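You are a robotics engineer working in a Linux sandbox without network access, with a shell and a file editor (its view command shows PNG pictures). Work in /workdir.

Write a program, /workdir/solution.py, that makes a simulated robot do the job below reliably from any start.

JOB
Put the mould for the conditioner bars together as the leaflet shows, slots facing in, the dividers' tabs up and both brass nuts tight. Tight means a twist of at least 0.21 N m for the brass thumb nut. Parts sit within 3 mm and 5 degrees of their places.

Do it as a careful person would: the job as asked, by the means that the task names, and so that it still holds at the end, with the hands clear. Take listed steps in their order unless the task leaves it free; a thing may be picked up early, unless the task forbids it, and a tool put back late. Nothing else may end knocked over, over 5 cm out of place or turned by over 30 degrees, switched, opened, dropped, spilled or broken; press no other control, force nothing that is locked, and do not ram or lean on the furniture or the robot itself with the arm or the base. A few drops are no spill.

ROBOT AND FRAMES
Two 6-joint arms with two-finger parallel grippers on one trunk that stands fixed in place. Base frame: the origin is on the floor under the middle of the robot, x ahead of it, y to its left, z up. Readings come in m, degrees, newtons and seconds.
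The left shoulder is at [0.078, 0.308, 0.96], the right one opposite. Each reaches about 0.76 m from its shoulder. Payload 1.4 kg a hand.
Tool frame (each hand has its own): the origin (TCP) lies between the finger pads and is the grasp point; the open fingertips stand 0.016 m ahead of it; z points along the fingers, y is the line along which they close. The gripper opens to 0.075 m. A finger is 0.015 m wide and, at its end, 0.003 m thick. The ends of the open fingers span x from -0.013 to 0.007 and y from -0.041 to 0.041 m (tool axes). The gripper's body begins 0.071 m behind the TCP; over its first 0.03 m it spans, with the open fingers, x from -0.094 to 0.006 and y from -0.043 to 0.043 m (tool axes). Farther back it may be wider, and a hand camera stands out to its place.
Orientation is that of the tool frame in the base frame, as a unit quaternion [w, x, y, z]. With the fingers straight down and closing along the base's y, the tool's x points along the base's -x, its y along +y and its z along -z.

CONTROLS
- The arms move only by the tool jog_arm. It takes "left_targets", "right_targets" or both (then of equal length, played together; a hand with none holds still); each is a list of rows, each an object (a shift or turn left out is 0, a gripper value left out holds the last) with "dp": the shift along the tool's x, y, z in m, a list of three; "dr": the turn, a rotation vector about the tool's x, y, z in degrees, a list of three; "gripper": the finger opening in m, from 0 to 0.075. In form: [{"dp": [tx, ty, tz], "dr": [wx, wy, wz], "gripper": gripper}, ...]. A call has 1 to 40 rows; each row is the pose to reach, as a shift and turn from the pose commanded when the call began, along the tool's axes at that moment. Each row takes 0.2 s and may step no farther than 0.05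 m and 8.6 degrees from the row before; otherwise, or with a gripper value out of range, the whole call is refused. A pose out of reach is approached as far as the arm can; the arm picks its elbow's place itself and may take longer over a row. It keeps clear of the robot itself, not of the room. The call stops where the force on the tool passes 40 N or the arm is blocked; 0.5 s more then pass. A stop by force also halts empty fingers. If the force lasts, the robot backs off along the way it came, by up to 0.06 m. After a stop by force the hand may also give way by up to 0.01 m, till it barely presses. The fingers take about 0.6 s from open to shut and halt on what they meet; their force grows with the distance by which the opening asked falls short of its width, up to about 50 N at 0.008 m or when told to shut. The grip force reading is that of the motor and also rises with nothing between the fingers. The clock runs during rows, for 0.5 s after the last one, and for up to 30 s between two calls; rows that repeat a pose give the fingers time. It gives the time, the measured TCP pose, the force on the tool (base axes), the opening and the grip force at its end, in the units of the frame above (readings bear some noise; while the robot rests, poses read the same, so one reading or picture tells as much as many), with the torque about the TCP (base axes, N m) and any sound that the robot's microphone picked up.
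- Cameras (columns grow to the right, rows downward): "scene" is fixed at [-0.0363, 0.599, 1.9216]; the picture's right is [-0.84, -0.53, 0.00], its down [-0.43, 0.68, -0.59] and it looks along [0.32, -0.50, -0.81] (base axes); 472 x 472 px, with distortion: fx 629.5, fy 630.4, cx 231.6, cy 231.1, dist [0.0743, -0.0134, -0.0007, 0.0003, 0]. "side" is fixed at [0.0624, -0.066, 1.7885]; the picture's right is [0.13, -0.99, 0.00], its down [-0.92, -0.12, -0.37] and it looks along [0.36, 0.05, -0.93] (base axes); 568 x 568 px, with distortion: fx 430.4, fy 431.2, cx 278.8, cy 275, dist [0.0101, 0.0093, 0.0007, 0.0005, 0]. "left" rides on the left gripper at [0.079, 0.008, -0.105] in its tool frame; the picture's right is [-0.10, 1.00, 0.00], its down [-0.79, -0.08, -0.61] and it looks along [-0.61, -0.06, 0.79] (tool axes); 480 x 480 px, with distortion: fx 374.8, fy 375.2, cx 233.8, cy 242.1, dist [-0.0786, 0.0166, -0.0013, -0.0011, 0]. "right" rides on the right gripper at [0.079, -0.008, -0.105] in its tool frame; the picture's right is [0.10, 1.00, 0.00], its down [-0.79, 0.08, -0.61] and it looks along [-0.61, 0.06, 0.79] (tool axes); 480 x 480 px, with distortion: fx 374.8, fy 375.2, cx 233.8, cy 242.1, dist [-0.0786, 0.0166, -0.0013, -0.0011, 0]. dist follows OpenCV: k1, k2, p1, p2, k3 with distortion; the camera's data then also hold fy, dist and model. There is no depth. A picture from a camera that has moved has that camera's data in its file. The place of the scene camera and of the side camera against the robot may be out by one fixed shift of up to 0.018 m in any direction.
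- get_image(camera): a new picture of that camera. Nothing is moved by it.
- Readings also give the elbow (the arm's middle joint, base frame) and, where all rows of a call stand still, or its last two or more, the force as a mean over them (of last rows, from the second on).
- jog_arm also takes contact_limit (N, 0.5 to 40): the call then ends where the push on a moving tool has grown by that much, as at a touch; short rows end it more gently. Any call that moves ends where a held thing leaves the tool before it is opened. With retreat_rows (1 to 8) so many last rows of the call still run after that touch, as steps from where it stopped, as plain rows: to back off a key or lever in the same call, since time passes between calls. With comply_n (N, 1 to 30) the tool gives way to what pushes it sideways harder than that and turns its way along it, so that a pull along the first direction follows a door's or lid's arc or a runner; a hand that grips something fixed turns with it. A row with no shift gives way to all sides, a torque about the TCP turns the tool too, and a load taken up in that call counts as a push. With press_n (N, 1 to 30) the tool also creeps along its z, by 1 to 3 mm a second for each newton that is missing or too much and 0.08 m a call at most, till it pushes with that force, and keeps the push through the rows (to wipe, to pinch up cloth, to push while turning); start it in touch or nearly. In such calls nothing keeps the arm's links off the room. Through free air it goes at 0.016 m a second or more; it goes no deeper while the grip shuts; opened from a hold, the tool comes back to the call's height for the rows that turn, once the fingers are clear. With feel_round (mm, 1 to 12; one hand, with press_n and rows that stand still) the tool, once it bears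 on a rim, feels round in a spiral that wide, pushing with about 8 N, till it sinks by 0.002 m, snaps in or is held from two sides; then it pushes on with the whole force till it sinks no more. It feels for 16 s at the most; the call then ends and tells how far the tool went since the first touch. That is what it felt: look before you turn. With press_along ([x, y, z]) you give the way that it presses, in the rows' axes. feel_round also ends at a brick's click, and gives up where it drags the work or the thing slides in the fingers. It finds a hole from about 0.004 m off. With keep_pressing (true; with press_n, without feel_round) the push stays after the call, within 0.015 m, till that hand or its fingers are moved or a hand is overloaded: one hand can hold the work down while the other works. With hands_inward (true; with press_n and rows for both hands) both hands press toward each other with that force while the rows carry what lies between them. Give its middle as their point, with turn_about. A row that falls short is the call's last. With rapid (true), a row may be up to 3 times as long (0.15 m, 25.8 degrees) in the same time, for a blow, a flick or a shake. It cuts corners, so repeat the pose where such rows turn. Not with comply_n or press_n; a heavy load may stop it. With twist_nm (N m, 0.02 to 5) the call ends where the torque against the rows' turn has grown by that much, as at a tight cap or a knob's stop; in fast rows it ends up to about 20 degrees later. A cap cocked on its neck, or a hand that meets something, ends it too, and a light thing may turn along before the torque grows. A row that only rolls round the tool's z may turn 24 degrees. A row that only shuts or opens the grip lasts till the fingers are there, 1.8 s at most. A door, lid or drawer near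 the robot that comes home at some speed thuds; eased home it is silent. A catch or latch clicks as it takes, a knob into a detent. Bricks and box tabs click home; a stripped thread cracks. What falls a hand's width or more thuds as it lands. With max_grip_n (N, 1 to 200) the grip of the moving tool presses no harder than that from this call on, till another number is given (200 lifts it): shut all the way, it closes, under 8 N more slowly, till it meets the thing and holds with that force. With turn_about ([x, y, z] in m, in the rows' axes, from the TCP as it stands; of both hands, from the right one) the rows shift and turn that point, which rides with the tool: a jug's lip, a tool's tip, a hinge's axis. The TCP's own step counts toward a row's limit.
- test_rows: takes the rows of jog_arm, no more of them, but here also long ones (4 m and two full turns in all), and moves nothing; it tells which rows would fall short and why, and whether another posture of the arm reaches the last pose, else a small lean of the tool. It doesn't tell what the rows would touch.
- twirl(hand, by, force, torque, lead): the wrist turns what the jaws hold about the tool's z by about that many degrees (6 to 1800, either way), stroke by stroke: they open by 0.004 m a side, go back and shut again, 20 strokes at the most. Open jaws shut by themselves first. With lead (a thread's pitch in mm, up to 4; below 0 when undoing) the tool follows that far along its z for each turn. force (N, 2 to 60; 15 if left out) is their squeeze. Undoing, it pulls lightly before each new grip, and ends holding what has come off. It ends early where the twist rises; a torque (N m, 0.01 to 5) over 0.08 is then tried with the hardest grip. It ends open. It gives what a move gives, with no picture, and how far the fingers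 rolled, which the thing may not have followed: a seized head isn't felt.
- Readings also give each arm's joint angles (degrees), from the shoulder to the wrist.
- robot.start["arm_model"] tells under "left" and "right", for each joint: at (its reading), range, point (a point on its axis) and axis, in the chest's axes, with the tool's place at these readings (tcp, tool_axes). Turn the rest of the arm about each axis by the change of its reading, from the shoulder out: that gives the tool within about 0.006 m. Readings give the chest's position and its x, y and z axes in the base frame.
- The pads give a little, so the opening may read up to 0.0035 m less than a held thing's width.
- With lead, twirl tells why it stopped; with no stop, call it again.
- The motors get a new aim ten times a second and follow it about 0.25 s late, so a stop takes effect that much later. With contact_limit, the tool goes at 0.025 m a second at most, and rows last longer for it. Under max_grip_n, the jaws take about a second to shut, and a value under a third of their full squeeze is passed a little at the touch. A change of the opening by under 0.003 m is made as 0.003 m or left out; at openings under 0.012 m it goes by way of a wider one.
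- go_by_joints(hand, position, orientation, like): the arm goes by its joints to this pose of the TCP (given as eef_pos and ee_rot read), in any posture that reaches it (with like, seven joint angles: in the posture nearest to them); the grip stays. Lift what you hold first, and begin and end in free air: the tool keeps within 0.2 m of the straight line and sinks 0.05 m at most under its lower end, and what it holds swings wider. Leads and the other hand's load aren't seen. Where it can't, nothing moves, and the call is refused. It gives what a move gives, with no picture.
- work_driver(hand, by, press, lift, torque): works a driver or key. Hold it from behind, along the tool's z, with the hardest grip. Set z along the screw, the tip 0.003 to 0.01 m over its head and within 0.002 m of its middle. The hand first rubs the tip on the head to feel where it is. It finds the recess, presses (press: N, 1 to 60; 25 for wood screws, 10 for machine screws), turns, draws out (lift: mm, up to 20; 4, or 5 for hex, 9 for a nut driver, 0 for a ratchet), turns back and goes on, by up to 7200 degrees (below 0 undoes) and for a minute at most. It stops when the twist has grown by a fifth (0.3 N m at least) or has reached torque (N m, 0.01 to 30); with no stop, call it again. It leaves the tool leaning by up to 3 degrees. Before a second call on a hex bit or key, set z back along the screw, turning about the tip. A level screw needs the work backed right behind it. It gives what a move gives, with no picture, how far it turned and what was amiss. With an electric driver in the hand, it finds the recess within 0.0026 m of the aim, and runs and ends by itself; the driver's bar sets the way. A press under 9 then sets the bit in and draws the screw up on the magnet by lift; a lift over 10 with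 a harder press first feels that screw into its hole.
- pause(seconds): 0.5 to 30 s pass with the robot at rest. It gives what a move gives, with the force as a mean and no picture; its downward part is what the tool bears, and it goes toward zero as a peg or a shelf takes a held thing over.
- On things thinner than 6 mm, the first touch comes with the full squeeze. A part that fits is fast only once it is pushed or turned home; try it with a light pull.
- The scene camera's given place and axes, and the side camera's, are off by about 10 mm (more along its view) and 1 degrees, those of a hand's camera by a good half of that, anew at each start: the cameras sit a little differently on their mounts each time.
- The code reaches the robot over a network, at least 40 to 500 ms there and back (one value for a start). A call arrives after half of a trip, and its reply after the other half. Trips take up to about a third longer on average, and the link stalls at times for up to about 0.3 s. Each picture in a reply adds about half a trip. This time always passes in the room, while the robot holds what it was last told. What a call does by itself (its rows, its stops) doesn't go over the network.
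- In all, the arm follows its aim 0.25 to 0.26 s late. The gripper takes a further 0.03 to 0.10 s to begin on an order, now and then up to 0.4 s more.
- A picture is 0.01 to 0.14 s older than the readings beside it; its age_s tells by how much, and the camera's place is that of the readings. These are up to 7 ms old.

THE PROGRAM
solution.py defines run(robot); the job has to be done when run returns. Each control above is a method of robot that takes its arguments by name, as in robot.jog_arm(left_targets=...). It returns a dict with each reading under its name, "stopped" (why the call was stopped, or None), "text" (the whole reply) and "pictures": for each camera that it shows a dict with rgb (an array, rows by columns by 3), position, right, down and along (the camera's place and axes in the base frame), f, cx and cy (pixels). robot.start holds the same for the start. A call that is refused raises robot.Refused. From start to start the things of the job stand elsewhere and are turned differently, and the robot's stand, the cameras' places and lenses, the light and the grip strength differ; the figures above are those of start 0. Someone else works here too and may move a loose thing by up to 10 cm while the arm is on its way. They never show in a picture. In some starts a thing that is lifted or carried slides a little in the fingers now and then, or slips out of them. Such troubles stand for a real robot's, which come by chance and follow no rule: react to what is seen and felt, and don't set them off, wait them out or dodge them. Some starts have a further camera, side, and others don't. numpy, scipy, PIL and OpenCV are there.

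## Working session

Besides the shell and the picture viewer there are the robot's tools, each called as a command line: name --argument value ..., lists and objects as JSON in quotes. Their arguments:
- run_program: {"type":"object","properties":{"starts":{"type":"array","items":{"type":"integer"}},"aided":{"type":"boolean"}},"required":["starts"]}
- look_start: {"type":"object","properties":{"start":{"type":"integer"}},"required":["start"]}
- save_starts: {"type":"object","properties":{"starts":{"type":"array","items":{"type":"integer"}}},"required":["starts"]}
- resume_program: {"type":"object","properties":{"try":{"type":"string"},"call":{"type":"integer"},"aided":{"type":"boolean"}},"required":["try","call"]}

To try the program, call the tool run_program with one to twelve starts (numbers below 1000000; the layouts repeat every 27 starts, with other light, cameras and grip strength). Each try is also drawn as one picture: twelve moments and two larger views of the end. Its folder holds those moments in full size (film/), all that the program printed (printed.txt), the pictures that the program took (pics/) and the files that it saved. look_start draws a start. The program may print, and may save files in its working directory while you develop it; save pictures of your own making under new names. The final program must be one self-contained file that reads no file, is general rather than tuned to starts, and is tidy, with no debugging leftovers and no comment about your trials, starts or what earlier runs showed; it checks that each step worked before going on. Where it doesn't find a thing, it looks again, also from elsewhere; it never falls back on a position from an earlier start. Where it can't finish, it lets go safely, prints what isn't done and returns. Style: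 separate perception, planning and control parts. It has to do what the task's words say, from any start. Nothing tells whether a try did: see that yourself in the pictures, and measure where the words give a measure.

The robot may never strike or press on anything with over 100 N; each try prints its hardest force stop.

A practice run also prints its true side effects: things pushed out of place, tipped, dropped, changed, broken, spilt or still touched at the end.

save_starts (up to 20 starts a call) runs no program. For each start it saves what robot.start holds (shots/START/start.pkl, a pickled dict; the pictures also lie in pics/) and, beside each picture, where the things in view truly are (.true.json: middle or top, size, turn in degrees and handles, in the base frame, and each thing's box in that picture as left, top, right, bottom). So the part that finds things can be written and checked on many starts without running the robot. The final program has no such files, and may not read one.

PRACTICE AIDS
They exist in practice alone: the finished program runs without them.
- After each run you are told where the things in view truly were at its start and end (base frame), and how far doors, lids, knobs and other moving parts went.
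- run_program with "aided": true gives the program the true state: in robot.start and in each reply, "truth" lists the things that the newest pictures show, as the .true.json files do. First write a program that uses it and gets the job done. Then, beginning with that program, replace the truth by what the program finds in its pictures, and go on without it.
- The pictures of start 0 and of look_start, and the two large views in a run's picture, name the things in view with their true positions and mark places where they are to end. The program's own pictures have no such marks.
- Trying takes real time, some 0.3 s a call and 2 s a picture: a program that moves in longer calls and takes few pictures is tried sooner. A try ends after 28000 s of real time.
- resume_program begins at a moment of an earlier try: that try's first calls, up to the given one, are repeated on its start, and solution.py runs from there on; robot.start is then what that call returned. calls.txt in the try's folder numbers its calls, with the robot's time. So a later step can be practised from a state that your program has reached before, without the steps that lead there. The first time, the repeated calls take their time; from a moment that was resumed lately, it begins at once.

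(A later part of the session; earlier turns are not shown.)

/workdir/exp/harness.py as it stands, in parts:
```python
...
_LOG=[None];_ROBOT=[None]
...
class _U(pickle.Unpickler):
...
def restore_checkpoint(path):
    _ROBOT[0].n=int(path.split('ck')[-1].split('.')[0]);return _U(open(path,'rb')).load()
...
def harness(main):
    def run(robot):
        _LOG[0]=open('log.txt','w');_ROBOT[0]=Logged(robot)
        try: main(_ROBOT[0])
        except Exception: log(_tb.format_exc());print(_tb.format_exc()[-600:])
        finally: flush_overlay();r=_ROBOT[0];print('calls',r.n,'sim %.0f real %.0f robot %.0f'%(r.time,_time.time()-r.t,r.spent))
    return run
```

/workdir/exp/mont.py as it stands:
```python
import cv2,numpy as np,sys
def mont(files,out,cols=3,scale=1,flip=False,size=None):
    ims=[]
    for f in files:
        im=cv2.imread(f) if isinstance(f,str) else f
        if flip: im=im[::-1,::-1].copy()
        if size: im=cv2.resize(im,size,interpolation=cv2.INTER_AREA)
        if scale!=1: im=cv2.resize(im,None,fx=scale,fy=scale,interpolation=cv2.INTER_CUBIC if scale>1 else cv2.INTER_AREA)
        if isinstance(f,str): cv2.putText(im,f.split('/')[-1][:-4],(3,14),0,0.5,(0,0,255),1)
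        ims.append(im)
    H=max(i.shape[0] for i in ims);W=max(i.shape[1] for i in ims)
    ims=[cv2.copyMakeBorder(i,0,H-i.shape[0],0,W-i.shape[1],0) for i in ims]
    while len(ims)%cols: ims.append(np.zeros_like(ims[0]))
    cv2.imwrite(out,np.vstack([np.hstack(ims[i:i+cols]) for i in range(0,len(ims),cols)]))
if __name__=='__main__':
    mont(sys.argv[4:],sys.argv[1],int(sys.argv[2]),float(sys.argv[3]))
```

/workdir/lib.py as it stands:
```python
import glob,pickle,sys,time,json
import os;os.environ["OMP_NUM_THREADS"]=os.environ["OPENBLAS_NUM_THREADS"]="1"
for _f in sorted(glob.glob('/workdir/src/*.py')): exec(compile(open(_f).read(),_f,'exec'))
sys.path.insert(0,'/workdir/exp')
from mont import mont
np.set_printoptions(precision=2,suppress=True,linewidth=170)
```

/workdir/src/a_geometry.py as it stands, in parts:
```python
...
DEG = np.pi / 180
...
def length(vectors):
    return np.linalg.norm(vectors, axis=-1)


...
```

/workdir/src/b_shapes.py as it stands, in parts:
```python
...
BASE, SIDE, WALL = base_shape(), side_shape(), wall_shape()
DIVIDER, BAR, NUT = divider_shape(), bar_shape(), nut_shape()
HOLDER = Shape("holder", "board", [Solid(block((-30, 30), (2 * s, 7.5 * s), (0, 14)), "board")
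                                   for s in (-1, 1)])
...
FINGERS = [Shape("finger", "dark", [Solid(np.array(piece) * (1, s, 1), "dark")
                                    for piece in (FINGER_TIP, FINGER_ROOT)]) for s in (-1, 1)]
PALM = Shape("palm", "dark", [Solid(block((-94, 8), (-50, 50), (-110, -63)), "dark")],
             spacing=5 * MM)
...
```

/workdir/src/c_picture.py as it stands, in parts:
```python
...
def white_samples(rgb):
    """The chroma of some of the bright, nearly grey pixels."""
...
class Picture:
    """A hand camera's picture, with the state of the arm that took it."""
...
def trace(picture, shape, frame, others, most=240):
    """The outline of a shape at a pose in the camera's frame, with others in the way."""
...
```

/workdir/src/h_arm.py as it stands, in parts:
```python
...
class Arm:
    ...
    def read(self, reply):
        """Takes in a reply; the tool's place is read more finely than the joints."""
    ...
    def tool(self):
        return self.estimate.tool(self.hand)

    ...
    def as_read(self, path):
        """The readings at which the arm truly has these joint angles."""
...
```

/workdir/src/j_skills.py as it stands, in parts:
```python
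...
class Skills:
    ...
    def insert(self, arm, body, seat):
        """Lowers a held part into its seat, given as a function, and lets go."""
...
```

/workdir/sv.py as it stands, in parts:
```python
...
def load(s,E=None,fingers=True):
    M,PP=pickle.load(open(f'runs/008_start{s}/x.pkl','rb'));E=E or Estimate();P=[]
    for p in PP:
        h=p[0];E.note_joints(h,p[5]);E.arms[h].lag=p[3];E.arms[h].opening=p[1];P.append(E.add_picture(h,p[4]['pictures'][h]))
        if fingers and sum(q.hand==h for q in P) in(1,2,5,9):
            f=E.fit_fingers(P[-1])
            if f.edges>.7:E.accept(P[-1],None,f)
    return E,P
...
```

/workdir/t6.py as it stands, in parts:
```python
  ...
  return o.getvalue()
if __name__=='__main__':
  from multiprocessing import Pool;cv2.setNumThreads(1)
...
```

```bash
cd /workdir && grep -n "" runs/009_start20/log.txt | sed -n '28,100p' | cut -d: -f2- | cut -c1-210
```

```text
[52]    follow r d [-41.3   -1.11  -1.27   2.05  -0.05 -26.36] miss [ 0.06 -0.25  0.18  0.04  0.   -0.2 ] [-0.7  0.7  0.6] [-0.  -0.   0.3] F [-0.8, 0.5, -0.1] w 0.075
[52] base est-true [ 0.9 -0.4  0.8] yaw 0.2 tilt 0/0
[52] side est-true [1.4 2.5 0.9] yaw 0.2 tilt 0/0
[52] side est-true [1.2 2.6 0.3] yaw -0.2 tilt 0/0
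[52] end wall est-true [ 0.8 -2.9  0.3] yaw 0.1 tilt 1/0
[52] end wall est-true [ 0.6 -1.9 -0.1] yaw 0.1 tilt 0/0
[52] divider est-true [-0.5 -2.7  0.6] yaw 0.1 tilt 0/0
[52] divider est-true [ 0.3 -2.8  0.4] yaw 0.3 tilt 1/0
[52] divider est-true [ 0.2 -2.6  0.3] yaw 0.1 tilt 0/0
[52] divider est-true [-0.1 -2.9  0.5] yaw 0.2 tilt 0/0
[52] divider est-true [-0.1 -1.6  0.1] yaw 0.1 tilt 0/0
[52] clamp bar est-true [1.4 3.3 0.2] yaw -0.3 tilt 0/0
[52] clamp bar est-true [ 1.1  3.3 -1.1] yaw -0.3 tilt 6/5
[52] nut est-true [ 0.5  2.2 -1.6] yaw -25.4 tilt 0/0
[52] nut est-true [-0.3  1.5 -1.5] yaw 80.7 tilt 56/56
[52] CHECKPOINT side
[52] plan side 0.8198646647459602 0.3232255014923526 0.14952046347781134 0.3s
[52] plan side 1.9041414433274426 1.1282588611404882 0.14952046347781134 0.2s
[52] TRANSFER side left lean 10.0 contact [0.01 0.   0.04] q [[ -0.23  59.92  59.47  55.49 121.39  99.16]
 [ 31.29  63.5   49.97  53.18  62.87 -62.25]]
[53]    follow l d [ 38.07  42.16 -36.89  -9.76  29.59 125.56] miss [ 0.11 -0.07 -0.56  0.23 -0.34 -0.02] [ 2.  -2.   2.9] [-0.4 -0.4 -0.1] F [0.0, 0.8, 0.4] w 0.043
[54]   sight side True n141 e0.73 col0.94 con0.48 s1.5 shift [-0.9 -2.3 -0.6] [-0.2  0.  -0. ] est-true [0.8 1.  0.9] yaw 0.2 tilt 0/0
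[55]    follow l d [ 0.    0.    0.    0.82 -0.47  0.  ] miss [-0.07 -0.03  0.02  0.32  0.22  0.09] [-1.3  1.3  0.3] [0.2 0.2 0.2] F [0.5, 0.1, -0.6] w 0.043
[55]   settle [-3.3  0.1 -3.4] [0.1 0.5 0.2] -> [ 1.5 -0.  -2.9] [ 0.3 -0.6  0. ] 0.9
[56]    follow l d [-2.6   2.74  4.51 -9.4   0.15 -3.  ] miss [ 0.12 -0.41  0.46 -0.29 -0.06 -0.16] [-0.  -1.3  1.5] [-0.1 -0.2 -0.3] F [-2.1, 0.5, -0.6] w 0.043
[56]   settle [ 0.   1.3 -1.5] [0.1 0.2 0.3] -> [ 0.   1.3 -1.5] [0.1 0.2 0.3] 1.0
[57]   grip 0.0 -> 0.0138 21.0 moved [-1.4 -0.4 -0. ] [-0.   0.3 -0. ]
[58]    follow l d [-0.   -2.11 -2.96  5.07  0.   -0.  ] miss [-0.02  0.51  0.96 -0.16 -0.   -0.  ] [-5.5  0.1 -8.9] [-0.   1.3  0. ] F [-0.5, -0.6, -2.2] w 0.0138
[59]   sight side True n 95 e0.75 col0.90 con0.40 s0.4 shift [-0.3  0.9  0.5] [-0.1  0.1  0.1] est-true [-0.   2.4 -1.1] yaw -0.1 tilt 8/8
[61]    follow l d [  31.07    4.3   -13.19   -0.45  -58.4  -161.6 ] miss [ 0.04 -0.11  1.21 -0.49  0.77  0.76] [-2.2  3.2 -5.3] [1.  0.5 0.8] F [-3.0, 1.3, -2.5] w 0.0138
[62]   sight base True n222 e0.88 col0.86 con0.39 s4.1 shift [-3.9 -0.5  0.1] [-0.1  0.4 -0.1] est-true [ 0.9 -0.4  0.8] yaw 0.2 tilt 0/0
[62]   sight side True n 95 e0.76 col0.93 con0.83 s0.2 shift [ 0.  -0.1 -0. ] [-0.  -0.1  0. ] est-true [0.7 0.8 0.4] yaw 0.1 tilt 1/1
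[63]    follow l d [ 0.09 -0.05  2.67 -3.75 -1.08 -0.66] miss [-0.08  0.1   0.8   0.16  0.79  0.01] [-2.3  4.9 -5.5] [1.2 0.5 0.3] F [1.3, -1.8, -0.8] w 0.0138
[64]   sight base True n236 e0.90 col0.83 con0.44 s2.8 shift [-1.5  0.1  0.4] [-0.1  0.2  0. ] est-true [ 0.8 -0.3  0.8] yaw 0.2 tilt 0/0
[64]   sight side True n 95 e0.78 col0.95 con0.83 s0.2 shift [ 0. -0.  0.] [-0.1 -0.1 -0. ] est-true [ 1.   0.8 -0.5] yaw 0.3 tilt 1/1
[65]    follow l d [ 0.    0.    0.   -0.53 -1.06  0.21] miss [-0.09  0.05 -0.08  0.46  0.95  0.01] [ 0.6  3.9 -1. ] [ 1.  -0.1  0.3] F [2.1, -0.7, -0.5] w 0.0138
[66]    follow l d [ 0.    0.    0.   -0.4  -1.17  0.  ] miss [-0.01  0.    0.01  0.41  1.17 -0.1 ] [ 0.5  3.8 -1.1] [ 1.2 -0.3  0.2] F [-1.3, 1.1, -0.3] w 0.0138
[67]    follow l d [ 0.    0.    0.   -0.4  -1.18  0.  ] miss [ 0.03 -0.    0.07  0.11  0.96  0.  ] [ 0.7  2.5 -1. ] [ 0.9 -0.3  0.2] F [4.2, -2.4, 0.6] w 0.0138
[68]    follow l d [ 0.    0.    0.   -0.2  -0.89  0.  ] miss [-0.01  0.02  0.01  0.2   0.89 -0.  ] [ 0.7  2.7 -0.9] [ 0.9 -0.3  0.2] F [0.2, 0.1, -1.5] w 0.0138
[69]    follow l d [ 0.    0.    0.   -0.2  -0.91  0.  ] miss [ 0.02 -0.04  0.1   0.13  0.9   0.01] [ 0.6  2.5 -0.9] [ 0.9 -0.3  0.2] F [-1.4, 0.7, -0.4] w 0.0138
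[70]    follow l d [ 0.    0.    0.   -0.21 -0.86  0.  ] miss [ 0.06  0.03 -0.08  0.31  0.77 -0.  ] [ 0.1  1.9 -0.5] [ 0.8 -0.2  0.1] F [-0.4, 0.5, 0.5] w 0.0138
[70]   settle [-0.2 -4.8  0. ] [-0.9  0.3 -0.1] -> [-0.2 -2.8  0. ] [-0.4  0.2 -0.1] 2.4
[71]   sight base True n235 e0.89 col0.91 con0.42 s1.5 shift [-0.5 -0.4  0.1] [-0.1 -0.  -0.1] est-true [ 0.8 -0.3  0.8] yaw 0.2 tilt 0/0
[71]   sight side True n 93 e0.78 col0.95 con0.82 s1.1 shift [ 0.1  0.6 -0.1] [ 0.8 -0.1  0. ] est-true [ 1.6  1.  -0.6] yaw -0.7 tilt 1/1
[72]    follow l d [ 0.    0.    0.   -0.46 -0.96  0.18] miss [-0.01  0.06 -0.08  0.3   0.81  0.01] [ 0.5  2.5 -0.9] [ 0.8 -0.2  0.2] F [4.2, -1.9, 0.4] w 0.0138
[73]    follow l d [ 0.    0.    0.   -0.26 -0.83  0.  ] miss [-0.03 -0.02  0.19  0.06  0.7  -0.1 ] [ 0.5  2.5 -1.3] [ 0.7 -0.2  0.1] F [3.3, -2.6, -0.1] w 0.0138
[74]    follow l d [ 0.    0.    0.   -0.19 -0.77  0.  ] miss [-0.01 -0.    0.04  0.14  0.77  0.01] [ 0.7  2.3 -0.8] [ 0.7 -0.2  0.2] F [0.0, -0.1, 0.3] w 0.0138
[75]    follow l d [ 0.    0.    0.   -0.17 -0.8   0.  ] miss [-0.04 -0.02  0.06  0.14  0.81 -0.01] [ 0.9  2.7 -0.8] [ 0.8 -0.3  0.2] F [-3.5, 1.6, -1.9] w 0.0138
[76]    follow l d [ 0.    0.    0.   -0.17 -0.91  0.  ] miss [-0.02  0.03 -0.05  0.02  0.29  0.01] [ 0.7  0.8 -0.2] [ 0.2 -0.1  0.1] F [0.4, -0.1, -0.6] w 0.0138
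[77]    follow l d [ 0.    0.    0.    0.   -0.34  0.  ] miss [ 0.02 -0.   -0.01 -0.01  0.33  0.1 ] [ 0.4  0.6 -0.1] [ 0.3 -0.1  0.1] F [2.7, -0.5, -1.4] w 0.0138
[77]   settle [-0.2 -4.  -0. ] [-1.3  0.3 -0.1] -> [-0.4 -1.   0. ] [-0.3  0.2 -0.1] 1.1
[78]    follow l d [0.   0.63 0.   0.   0.   0.  ] miss [ 0.05 -0.01 -0.04 -0.34  0.08 -0.04] [ 1.3 -1.   0.4] [-0.1 -0.4 -0.1] F [3.7, -0.6, 0.7] w 0.0138
[79]    follow l d [-0.09  0.07  1.78 -2.25 -0.49 -0.05] miss [-0.26 -0.08 -0.82  1.12 -0.94  0.06] [-0.5 -0.   4.9] [-0.7  0.7  0.1] F [-3.9, 1.6, 0.5] w 0.0138
[79] INSERTED [-1.  -0.6  2.1] [-0.7  0.7  0.1]
[80]   grip 0.023 -> 0.0228 0.0 moved [ 1.9 -1.5  0.1] [-0.2 -0.6 -0. ]
[81]    follow l d [-2.43 -4.25 -0.72  6.29 -0.55 -2.71] miss [ 0.07  0.33 -0.03 -0.   -0.26  0.02] [-1.2 -0.9 -2.6] [-0.1  0.4 -0.1] F [0.5, -0.1, -0.6] w 0.0228
[82]   sight base True n237 e0.87 col0.93 con0.36 s1.3 shift [-0.6 -0.2 -0.3] [-0.   0.1  0. ] est-true [ 0.8 -0.3  0.8] yaw 0.2 tilt 0/0
[82]   sight side True n141 e0.78 col0.97 con0.76 s2.0 shift [-1.2  4.  -0.5] [ 0.9 -0.6 -0. ] est-true [ 2.1  2.2 -0.6] yaw 0.2 tilt 0/0
[82] SEATED [ 1.8 -0.2  1.8] [-0.6 -0.1  0. ]
[82] CHECKPOINT side
[82] plan side 0.6504795357464201 0.4080683494324862 0.10947949534707636 0.2s
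[82] TRANSFER side left lean -20.0 contact [0.01 0.   0.04] q [[ -6.    57.53  64.35  38.24  80.14 -91.06]
 [ 43.58  58.4   56.73  58.9   81.91 -52.76]]
[83]    follow l d [-35.09  -7.68  17.56 -17.45  19.39 -26.37] miss [-0.01  0.5  -0.07  0.02 -0.44 -0.09] [-0.6 -1.3 -4.4] [-0.4  0.4 -0.2] F [3.9, 0.8, -0.1] w 0.0478
[84]   sight side True n231 e0.79 col0.91 con0.53 s1.3 shift [-1.2 -1.3 -1.2] [ 0.1  0.1 -0. ] est-true [0.3 1.6 0.2] yaw -0.1 tilt 1/0
[84]   settle [ 0.2 -0.2  4.1] [ 0.5 -0.3  0.3] -> [ 0.2 -0.2  4.1] [ 0.5 -0.3  0.3] 1.0
[85]    follow l d [ 1.11  6.57 -3.3  -3.83  0.95  1.16] miss [ 0.01 -0.13 -0.07  0.31 -0.04  0.21] [-0.6 -0.3  1.1] [-0.1  0.1  0.2] F [0.5, 0.3, -0.8] w 0.0478
[85]   settle [ 0.6  0.3 -1.1] [ 0.1 -0.1 -0.2] -> [ 0.6  0.3 -1.1] [ 0.1 -0.1 -0.2] 0.7
[86]   grip 0.0 -> 0.0138 21.5 moved [0.4 0.8 0.2] [-0.1 -0.1  0.1]
[87]    follow l d [ 0.  -2.3 -2.7  5.   0.   0. ] miss [0.04 0.7  0.28 0.65 0.09 0.01] [-5.8 -0.7 -9.2] [-0.1  1.6  0. ] F [2.2, 0.2, -0.8] w 0.0138
[88]   sight side True n141 e0.81 col0.91 con0.54 s0.3 shift [-0.1 -0.7  0.1] [-0.2 -0.  -0. ] est-true [ 1.2  1.6 -0.5] yaw 0.2 tilt 18/19
[89]    follow l d [ 49.52   1.37 -10.62  21.76   1.79  38.01] miss [-0.    1.21  1.13 -0.72 -0.34 -0.43] [ -3.9   2.7 -14.9] [ 0.9  1.3 -0.5] F [2.1, -2.1, -1.9] w 0.0138
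[90]   sight base True n132 e0.93 col0.46 con0.12 s3.2 shift [-0.9 -0.9  2.3] [-0.2  0.   0. ] est-true [ 0.7 -0.3  0.8] yaw 0.2 tilt 0/0
```

View /workdir/runs/009_start20/film.png

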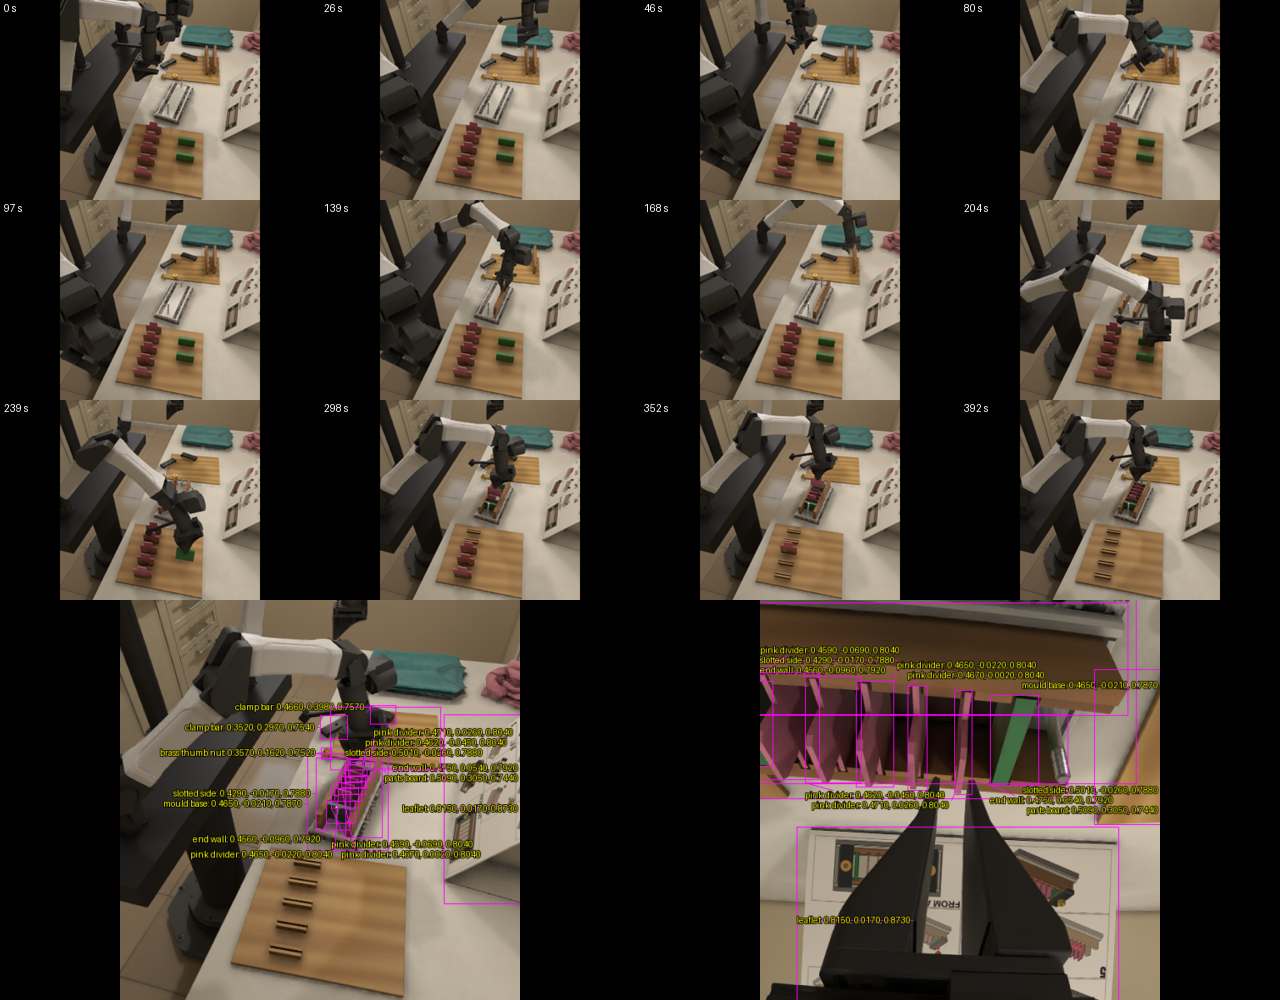

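```bash
cd /workdir && grep -v "^  File\|^    " runs/009_start5/log.txt | tail -32 | cut -c1-230; grep -A3 "plan clamp" runs/009_start20/log.txt | head -5
```

```text
[123]   sight side True n187 e0.87 col0.86 con0.69 s1.8 shift [ 0.1 -0.1  0.3] [ 0.1  0.  -0. ] est-true [ 1.7 -1.  -0.7] yaw 1.1 tilt 2/0
[123]   sight side True n235 e0.90 col0.86 con0.52 s1.1 shift [ 0.  -0.1 -0. ] [0.1 0.  0. ] est-true [ 0.5 -0.  -0.7] yaw 1.0 tilt 1/0
[123]   sight end wall True n 57 e0.84 col0.78 con0.66 s0.2 shift [ 0. -0.  0.] [-0.1 -0.1 -0. ] est-true [ 1.1 -0.8  0.7] yaw 0.9 tilt 1/1
[123]   settle [ 0.5  0.3 -0. ] [ 0.5 -0.2 -0.1] -> [ 0.5  0.3 -0. ] [ 0.5 -0.2 -0.1] 0.9
[124]    follow r d [0.   2.73 0.   0.   0.   0.  ] miss [ 0.05 -0.18  0.09 -0.55 -0.09  0.06] [1.2 1.8 0.6] [ 0.5 -0.4 -0. ] F [-0.2, -0.2, -1.4] w 0.0095
[125]    follow r d [ -0.2    3.02   6.27 -10.27  -0.14  -0.08] miss [-0.04 -0.12 -0.96  1.04 -0.25 -0.12] [1.3 1.6 4.4] [0.2 0.1 0.1] F [0.6, 1.6, 2.5] w 0.0095
[125] INSERTED [1.2 1.8 1.4] [0.2 0.1 0.1]
[126]   grip 0.019 -> 0.0194 0.1 moved [ 0.   0.2 -0. ] [ 0. -0.  0.]
[127]    follow r d [-1.22 -4.21 -4.62  9.05 -0.06 -1.24] miss [ 0.03 -0.1   0.66 -0.02 -0.02 -0.04] [-2.9 -2.  -2.1] [-0.3  0.4  0.1] F [-0.3, 0.5, 0.1] w 0.0194
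[128]   sight base True n231 e0.83 col0.77 con0.22 s2.6 shift [2.  1.5 0.1] [ 0.1 -0.2  0. ] est-true [1.8 0.6 1.1] yaw 0.9 tilt 0/0
[128]   sight end wall True n 67 e0.97 col0.77 con0.36 s2.3 shift [ 0.1 -3.6  3.2] [-0.6 -0.5  0.2] est-true [ 2.8 -2.4  2.9] yaw 0.1 tilt 1/0
[128] SEATED [-0.9 -3.7  4.8] [-0.5 -0.2  0.2]
[128] CHECKPOINT end wall
[128] plan end wall 2.2099824536542094 0.036234349667657734 0.4553367281303386 0.0s
[128] TRANSFER end wall right lean -10.0 contact [0.   0.   0.04] q [[ -9.27  35.97 106.44   1.66  70.67  -9.08]
 [ 24.85  62.84  47.6   67.87  50.06 -87.28]]
[129]    follow r d [-49.3    3.23  11.42 -47.84 -10.33  64.1 ] miss [-0.15 -0.06 -0.38  0.66  0.08  0.14] [-0.1 -1.3  1.3] [ 0.1  0.3 -0.3] F [0.3, -0.3, 0.4] w 0.0395
[130]   sight end wall True n130 e0.81 col0.82 con0.56 s1.4 shift [-1.2  0.8 -1.3] [0.3 0.  0.1] est-true [ 4.2  0.  -0.8] yaw 0.7 tilt 1/0
[131]    follow r d [ 0.    0.    0.    0.59 -0.28 -0.23] miss [-0.12 -0.    0.01 -0.26  0.22 -0.05] [ 0.8 -1.8  0.3] [-0.3 -0.2 -0.2] F [0.7, 0.7, -0.3] w 0.0395
[132]    follow r d [ 0.    0.    0.    0.29 -0.51  0.  ] miss [ 0.03  0.04  0.   -0.3   0.    0.02] [1.  0.  0.2] [-0.  -0.2  0. ] F [0.7, -0.4, -0.3] w 0.0395
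[132]   settle [-0.9  1.7 -2.8] [ 0.3 -0.2  0.4] -> [ 0.4  0.7 -2.4] [-0.1 -0.4 -0.1] 0.5
[133]    follow r d [ 2.35  8.85 -4.17 -5.84  1.44  2.08] miss [ 0.05 -0.43  0.35  0.59  0.06  0.22] [-3.2  0.9  0.5] [ 0.2  0.6 -0.2] F [0.4, 0.1, 0.4] w 0.0395
[134]    follow r d [ 0.34  0.    0.   -0.69  1.2   0.  ] miss [-0.07 -0.03  0.02  0.31 -0.2  -0.  ] [-1.2  0.2 -0.3] [0.2 0.3 0. ] F [-0.2, 0.0, -0.5] w 0.0395
[134]   settle [ 3.2 -0.9 -0.5] [-0.2 -0.6  0.2] -> [ 1.7 -0.1 -0.6] [ 0.7 -0.3  0.5] 1.0
[135]   grip 0.0 -> 0.0095 22.8 moved [0.4 0.4 0.3] [-0.1 -0.1  0. ]
[136]    follow r d [ 0.   -3.82 -1.86  5.68  0.    0.  ] miss [ 0.01  0.05  0.22  0.2  -0.07 -0.01] [-2.2  0.6 -1.8] [0.1 0.4 0.1] F [1.2, -0.6, 0.2] w 0.0095
[137]   sight end wall True n 69 e0.89 col0.83 con0.80 s1.1 shift [-0.7  0.4 -2.5] [-0.1  0.1 -0.2] est-true [ 3.  -0.6 -2.4] yaw 1.3 tilt 10/9
[138]    REPLY jog_arm stopped in row 23 (right hand): the force on the tool passed its limit at 40 N (the readings are from after the stop); the commanded pose is now the measured one ['stops so far: 1, the hardest at 40 N', 'sto
[138]    follow r d [ 33.76  33.77 -79.34  79.77 -21.01 -78.8 ] miss [ -0.99  -6.97   9.8  -18.23  -4.82  -0.15] [42.  23.  31.7] [ 10.7 -12.2  -0.1] F [-7.9, -2.9, -1.1] w 0.0095
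[138] Traceback (most recent call last):
<run_path>.Trouble: the right arm was stopped: stopped in row 23 (right hand): the force on the tool passed its limit at 40 N (the readings are from after the stop); the commanded pose is now the measured one

[227] plan clamp bar inf 0.017876910819625058 inf 0.1s
[227] plan clamp bar inf 0.0133967152488839 inf 0.1s
[227] CHECKPOINT clamp bar
[227] plan clamp bar inf 0.017876910819625058 inf 0.1s
[227] plan clamp bar inf 0.0133967152488839 inf 0.1s
```

View /workdir/runs/009_start5/film.png

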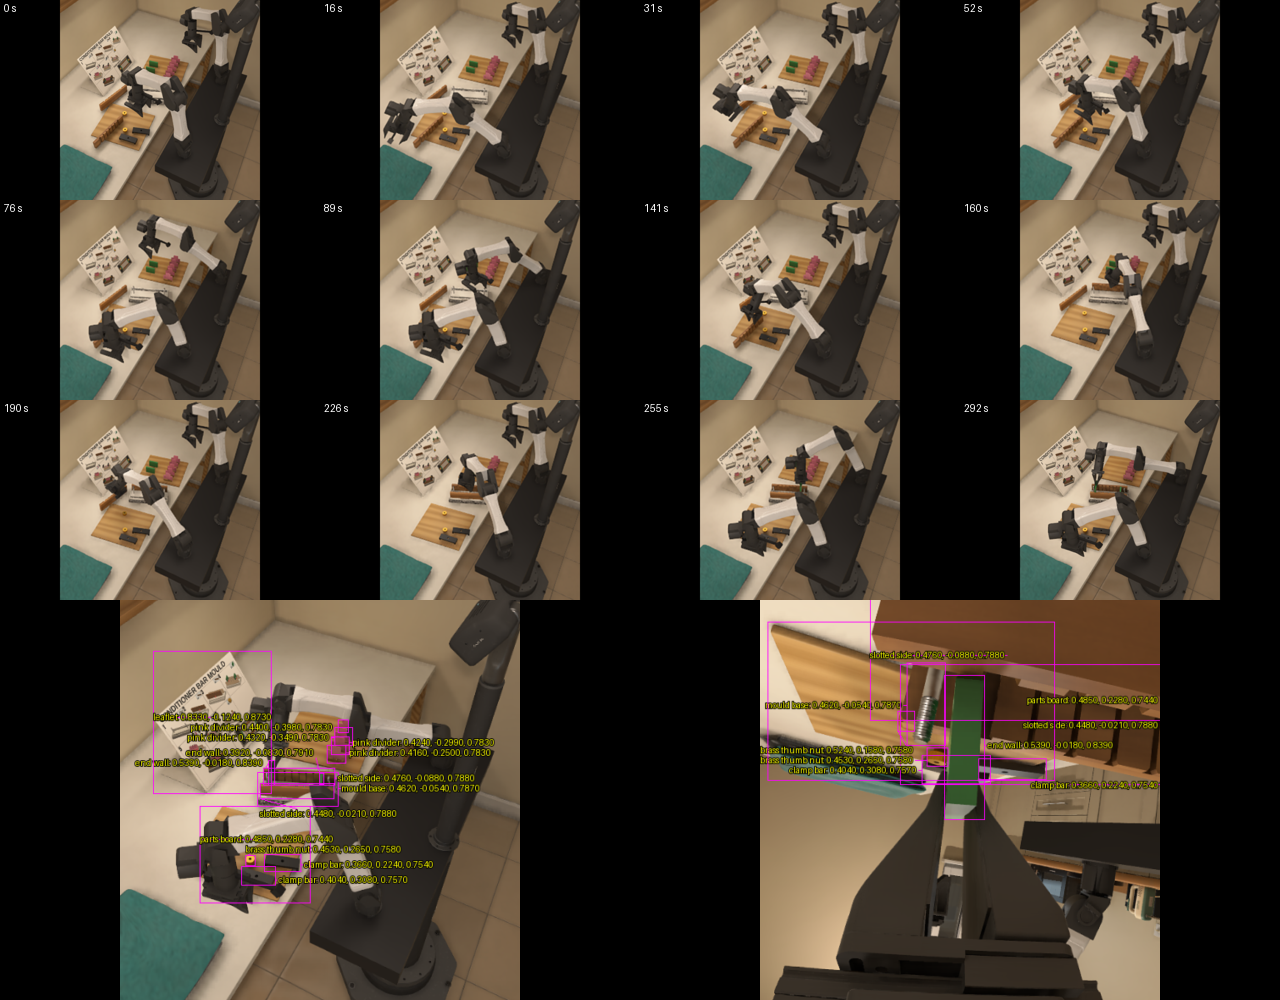

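```bash
cd /workdir && grep "REPLY" runs/009_start5/log.txt; tail -3 runs/009_start5/calls.txt; cat runs/009_start5/pics/138_right.json 2>/dev/null | head -c 600; ls runs/009_start5/pics | tail -3; ls runs/009_start5/film
cat > ck.py <<'EOF'
from lib import *
exec(open('/workdir/exp/harness.py').read())
class R: 
    n=0;truth=None
_ROBOT[0]=R();_LOG[0]=sys.stdout
SH={s.name:s for s in (BASE,SIDE,WALL,DIVIDER,BAR,NUT,HOLDER,PALM)}
def ov(run,n,scale=1.5,draw=True):
    shot,placed=_U(open(f'/workdir/runs/{run}/ov/{n:03d}.pkl','rb')).load()
    pic=Picture(shot,'left',None,None,0,None,np.median(np.vstack([white_samples(shot['rgb']),[(.04,-.1)]]),0));placed=[(FINGERS[i] if s=='finger' else SH[s],f) for s,i,f in placed]
    im=(255*(pic.rgb[...,::-1]/255)**.75).astype('u1');im=cv2.resize(im,None,fx=scale,fy=scale,interpolation=cv2.INTER_CUBIC)
    for i,(s,f) in enumerate(placed):
        if length(f[:3,3])>.45 or not draw: continue
        for u in trace(pic,s,f,placed[:i]+placed[i+1:],most=400).pixels: cv2.circle(im,tuple(np.rint(((u+.5)*scale-.5)*16).astype(int)),11,(0,255,0),-1,cv2.LINE_AA,4)
    cv2.putText(im,str(n),(5,20),0,.7,(0,255,255),2)
    return im,pic,placed
def ovs(run,ns,cols=3,scale=1.,file='/workdir/v/a.png',draw=True):
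    ims=[ov(run,n,scale,draw)[0] for n in ns];ims+=[0*ims[0]]*(-len(ims)%cols)
    cv2.imwrite(file,np.vstack([np.hstack(ims[i:i+cols]) for i in range(0,len(ims),cols)]))
if __name__=='__main__':
    ns=list(map(int,sys.argv[2:]));ovs(sys.argv[1],ns,min(len(ns),2 if len(ns) in(2,4) else 3),{1:2,2:1.4,4:1.2}.get(len(ns),1))
EOF
cat > /tmp/t.py <<'EOF'
import sys;sys.path.insert(0,'/workdir')
from ck import *
cell,i=restore_checkpoint('/workdir/runs/009_start5/ck128.pkl');E=cell.estimate;a=cell.arms['right'];k=a.kinematics
print(E.values[a.state.offsets]/DEG,k.limits/DEG)
q0=np.array([ -9.27,35.97-3.8,106.44-1.9,1.66+5.7,70.67,-9.08])*DEG;q1=q0+np.array([ 33.76,33.77,-79.34,79.77,-21.01,-78.8 ])*DEG
print(q1/DEG,a.as_read(q1[None])/DEG,k.tool(q1))
q2=q1+np.array([ -0.99,-6.97,9.8,-18.23,-4.82,-0.15])*DEG;print(k.tool(q2))
EOF
python /tmp/t.py
```

```text
[138]    REPLY jog_arm stopped in row 23 (right hand): the force on the tool passed its limit at 40 N (the readings are from after the stop); the commanded pose is now the measured one ['stops so far: 1, the hardest at 40 N', 'stopped in row 23 (right hand): the force on the tool passed its limit at 40 N (the readings are from after the stop); the commanded pose is now the measured one']
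136 285.4 s jog_arm
137 285.6 s get_image
138 291.6 s jog_arm
157_right.png
164_right.json
164_right.png
00_0s.png
01_16s.png
02_31s.png
03_52s.png
04_76s.png
05_89s.png
06_141s.png
07_160s.png
08_190s.png
09_226s.png
10_255s.png
11_292s.png
[ 0.33 -0.82 -1.16 11.13 -2.17 -1.93] [[-119.67  -88.82   23.84  -76.87   -0.17 -119.93]
 [ 120.33  117.18  173.84   99.13  175.83  116.07]]
[ 24.49  65.94  25.2   87.13  49.66 -87.88] [[ 24.12  65.48  26.02  75.8   51.79 -86.04]] [[ 0.3  -0.92 -0.25  0.54]
 [-0.7  -0.39  0.6  -0.03]
 [-0.65 -0.01 -0.76  0.88]
 [ 0.    0.    0.    1.  ]]
[[ 0.44 -0.89 -0.09  0.58]
 [-0.58 -0.36  0.73 -0.01]
 [-0.69 -0.27 -0.67  0.91]
 [ 0.    0.    0.    1.  ]]
```

```bash
cd /workdir && python - <<'EOF'
import cv2,numpy as np
a=cv2.imread('runs/009_start5/film/11_292s.png');b=cv2.imread('runs/009_start5/pics/164_right.png');print(a.shape,b.shape)
a=cv2.resize(a[100:330,100:400],None,fx=3,fy=3,interpolation=cv2.INTER_CUBIC);b=cv2.resize(b,(690,690))
cv2.imwrite('v/a.png',np.hstack([a,b]))
EOF
ls runs/009_start5/pics | tail -8
```

```text
(400, 640, 3) (480, 480, 3)
149_right.json
149_right.png
154_right.json
154_right.png
157_right.json
157_right.png
164_right.json
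164_right.png
```

View /workdir/v/a.png

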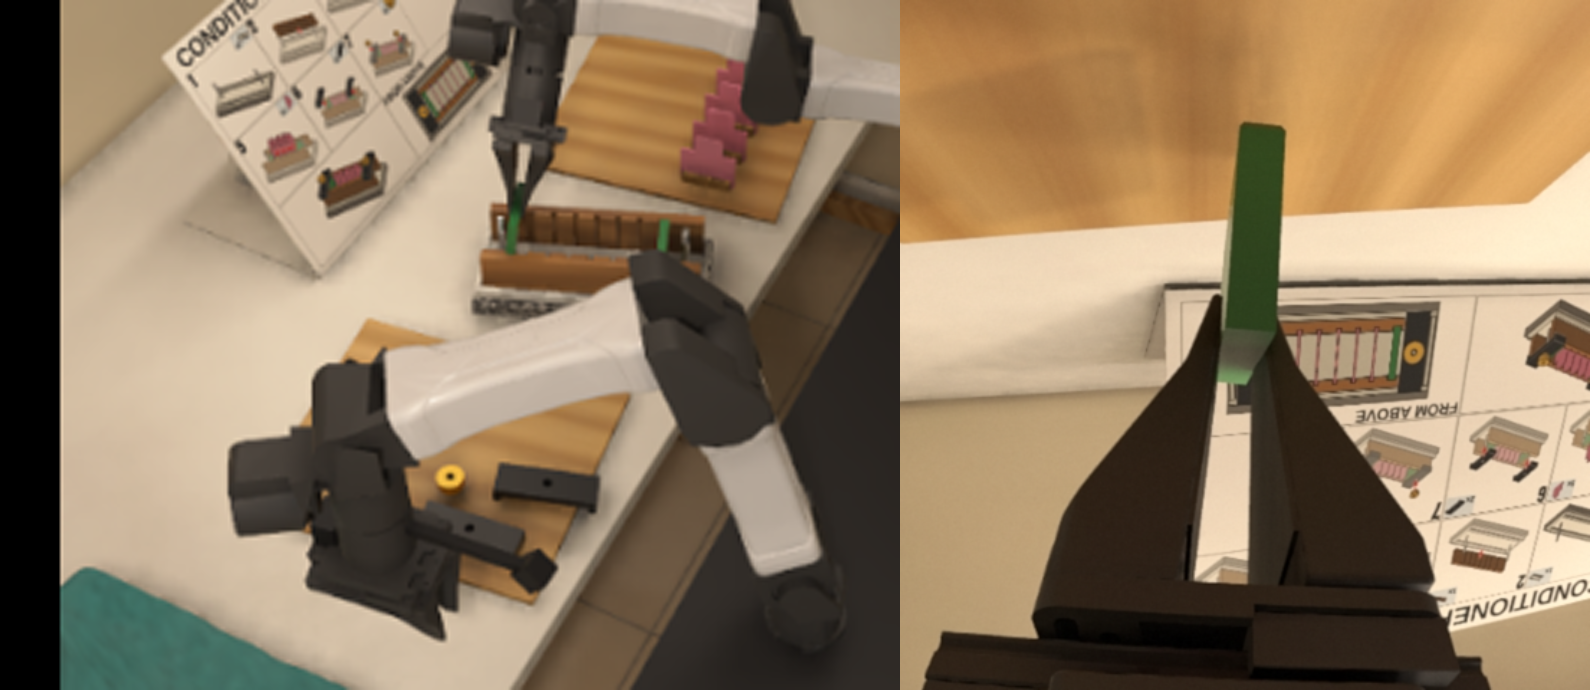

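```bash
cd /workdir && python - <<'EOF'
from ck import *
a=ov('009_start20',64,1.6)[0];b=ov('009_start20',64,1.6,False)[0]
cv2.imwrite('v/a.png',np.hstack([a,b]))
EOF
cat geo.py | head -40
```

```text
# per-edge-line offsets of a shape from many fitted views
from sv import *
from scipy.spatial import cKDTree
L=[BASE,SIDE,WALL,DIVIDER,BAR,NUT]
def rows(p,sh,fr,others):
    o=trace(p,sh,fr,others,most=900);idx=cKDTree(p.project(carry(fr,sh.points))).query(o.pixels)[1]
    m,w=nearest_edges(p,sh.material,o);J=np.einsum('ni,nij->nj',o.normals,o.motion)
    return idx,J,J[:,:3]@fr[:3,:3],m,w
def solve(sh,V,sym,anchor):
    P=sh.points/MM;ax=abs(sh.tangents).argmax(1);straight_=abs(sh.tangents).max(1)>.999
    keys={};cols=np.full((len(P),3),-1);sg=np.ones((len(P),3))
    for i in range(len(P)):
        q=np.where(sym,abs(P[i]),P[i]).round(1);q[ax[i]]=np.nan
        if not straight_[i] or (sh is BASE and P[i,2]>SLAB_TOP+11.5) or (sh is BASE and ax[i]==2 and P[i,2]>FLOOR_TOP):continue
        for d in range(3):
            if d!=ax[i]:cols[i,d]=keys.setdefault((str(q.tolist()),d),len(keys));sg[i,d]=np.sign(P[i,d]) if sym[d] else 1
    n=len(keys);x=np.zeros(n);D=[]
    for idx,J,G,m,w in V:
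        A=np.zeros((len(idx),n+1))
        for d in range(3):A[np.arange(len(idx)),cols[idx,d]]+=G[:,d]*sg[idx,d]*MM
        D.append((A[:,:n],J*np.r_[[MM]*3,[DEG]*3],m,w,np.zeros(6)))
    pr=np.array([1/.1**2 if k[0] in anchor else 1/2.**2 for k in keys])
    for it in range(12):
        H=np.diag(pr);g=np.zeros(n);cnt=np.zeros(n)
        for A,J,m,w,t in D:
            r=m-A@x-J@t;W=w/(1+(r/(1.5 if it<4 else .8))**2)**2/4;Hi=np.linalg.inv(J.T*W@J+np.eye(6)*.05);t[:]=Hi@(J.T*W@(m-A@x));B=A.T*W@J
            H+=A.T*W@A-B@Hi@B.T;g+=A.T*W@m-B@Hi@(J.T*W@m);cnt+=(A!=0).T@W*4
        x=np.linalg.solve(H,g)
    sd=np.sqrt(np.diag(np.linalg.inv(H)));by={}
    for (k,d),i in keys.items():by.setdefault(k,[]).append('%s%+.1f(%.1f)'%('xyz'[d],x[i],sd[i]));by[k].append(int(cnt[i])) if len(by[k])==2 else 0
    for k,v in by.items():
        if v[2]>60:print(k,*v)
if __name__=='__main__':
    R=pickle.load(open('v/ref.pkl','rb'));w=int(sys.argv[1]);sh=L[w];V=[]
    for C,eyes,_ in R:
        E,P=load(C[0][0],fingers=False)
        for h,e in zip(HANDS,eyes):E.arms[h].eye=e
        for s,k,i,fr,e in C:
            if i!=w:continue
            p=P[k];f=fit_shape(p,sh,fr,spread(1,.5),E.gripper(p))
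```

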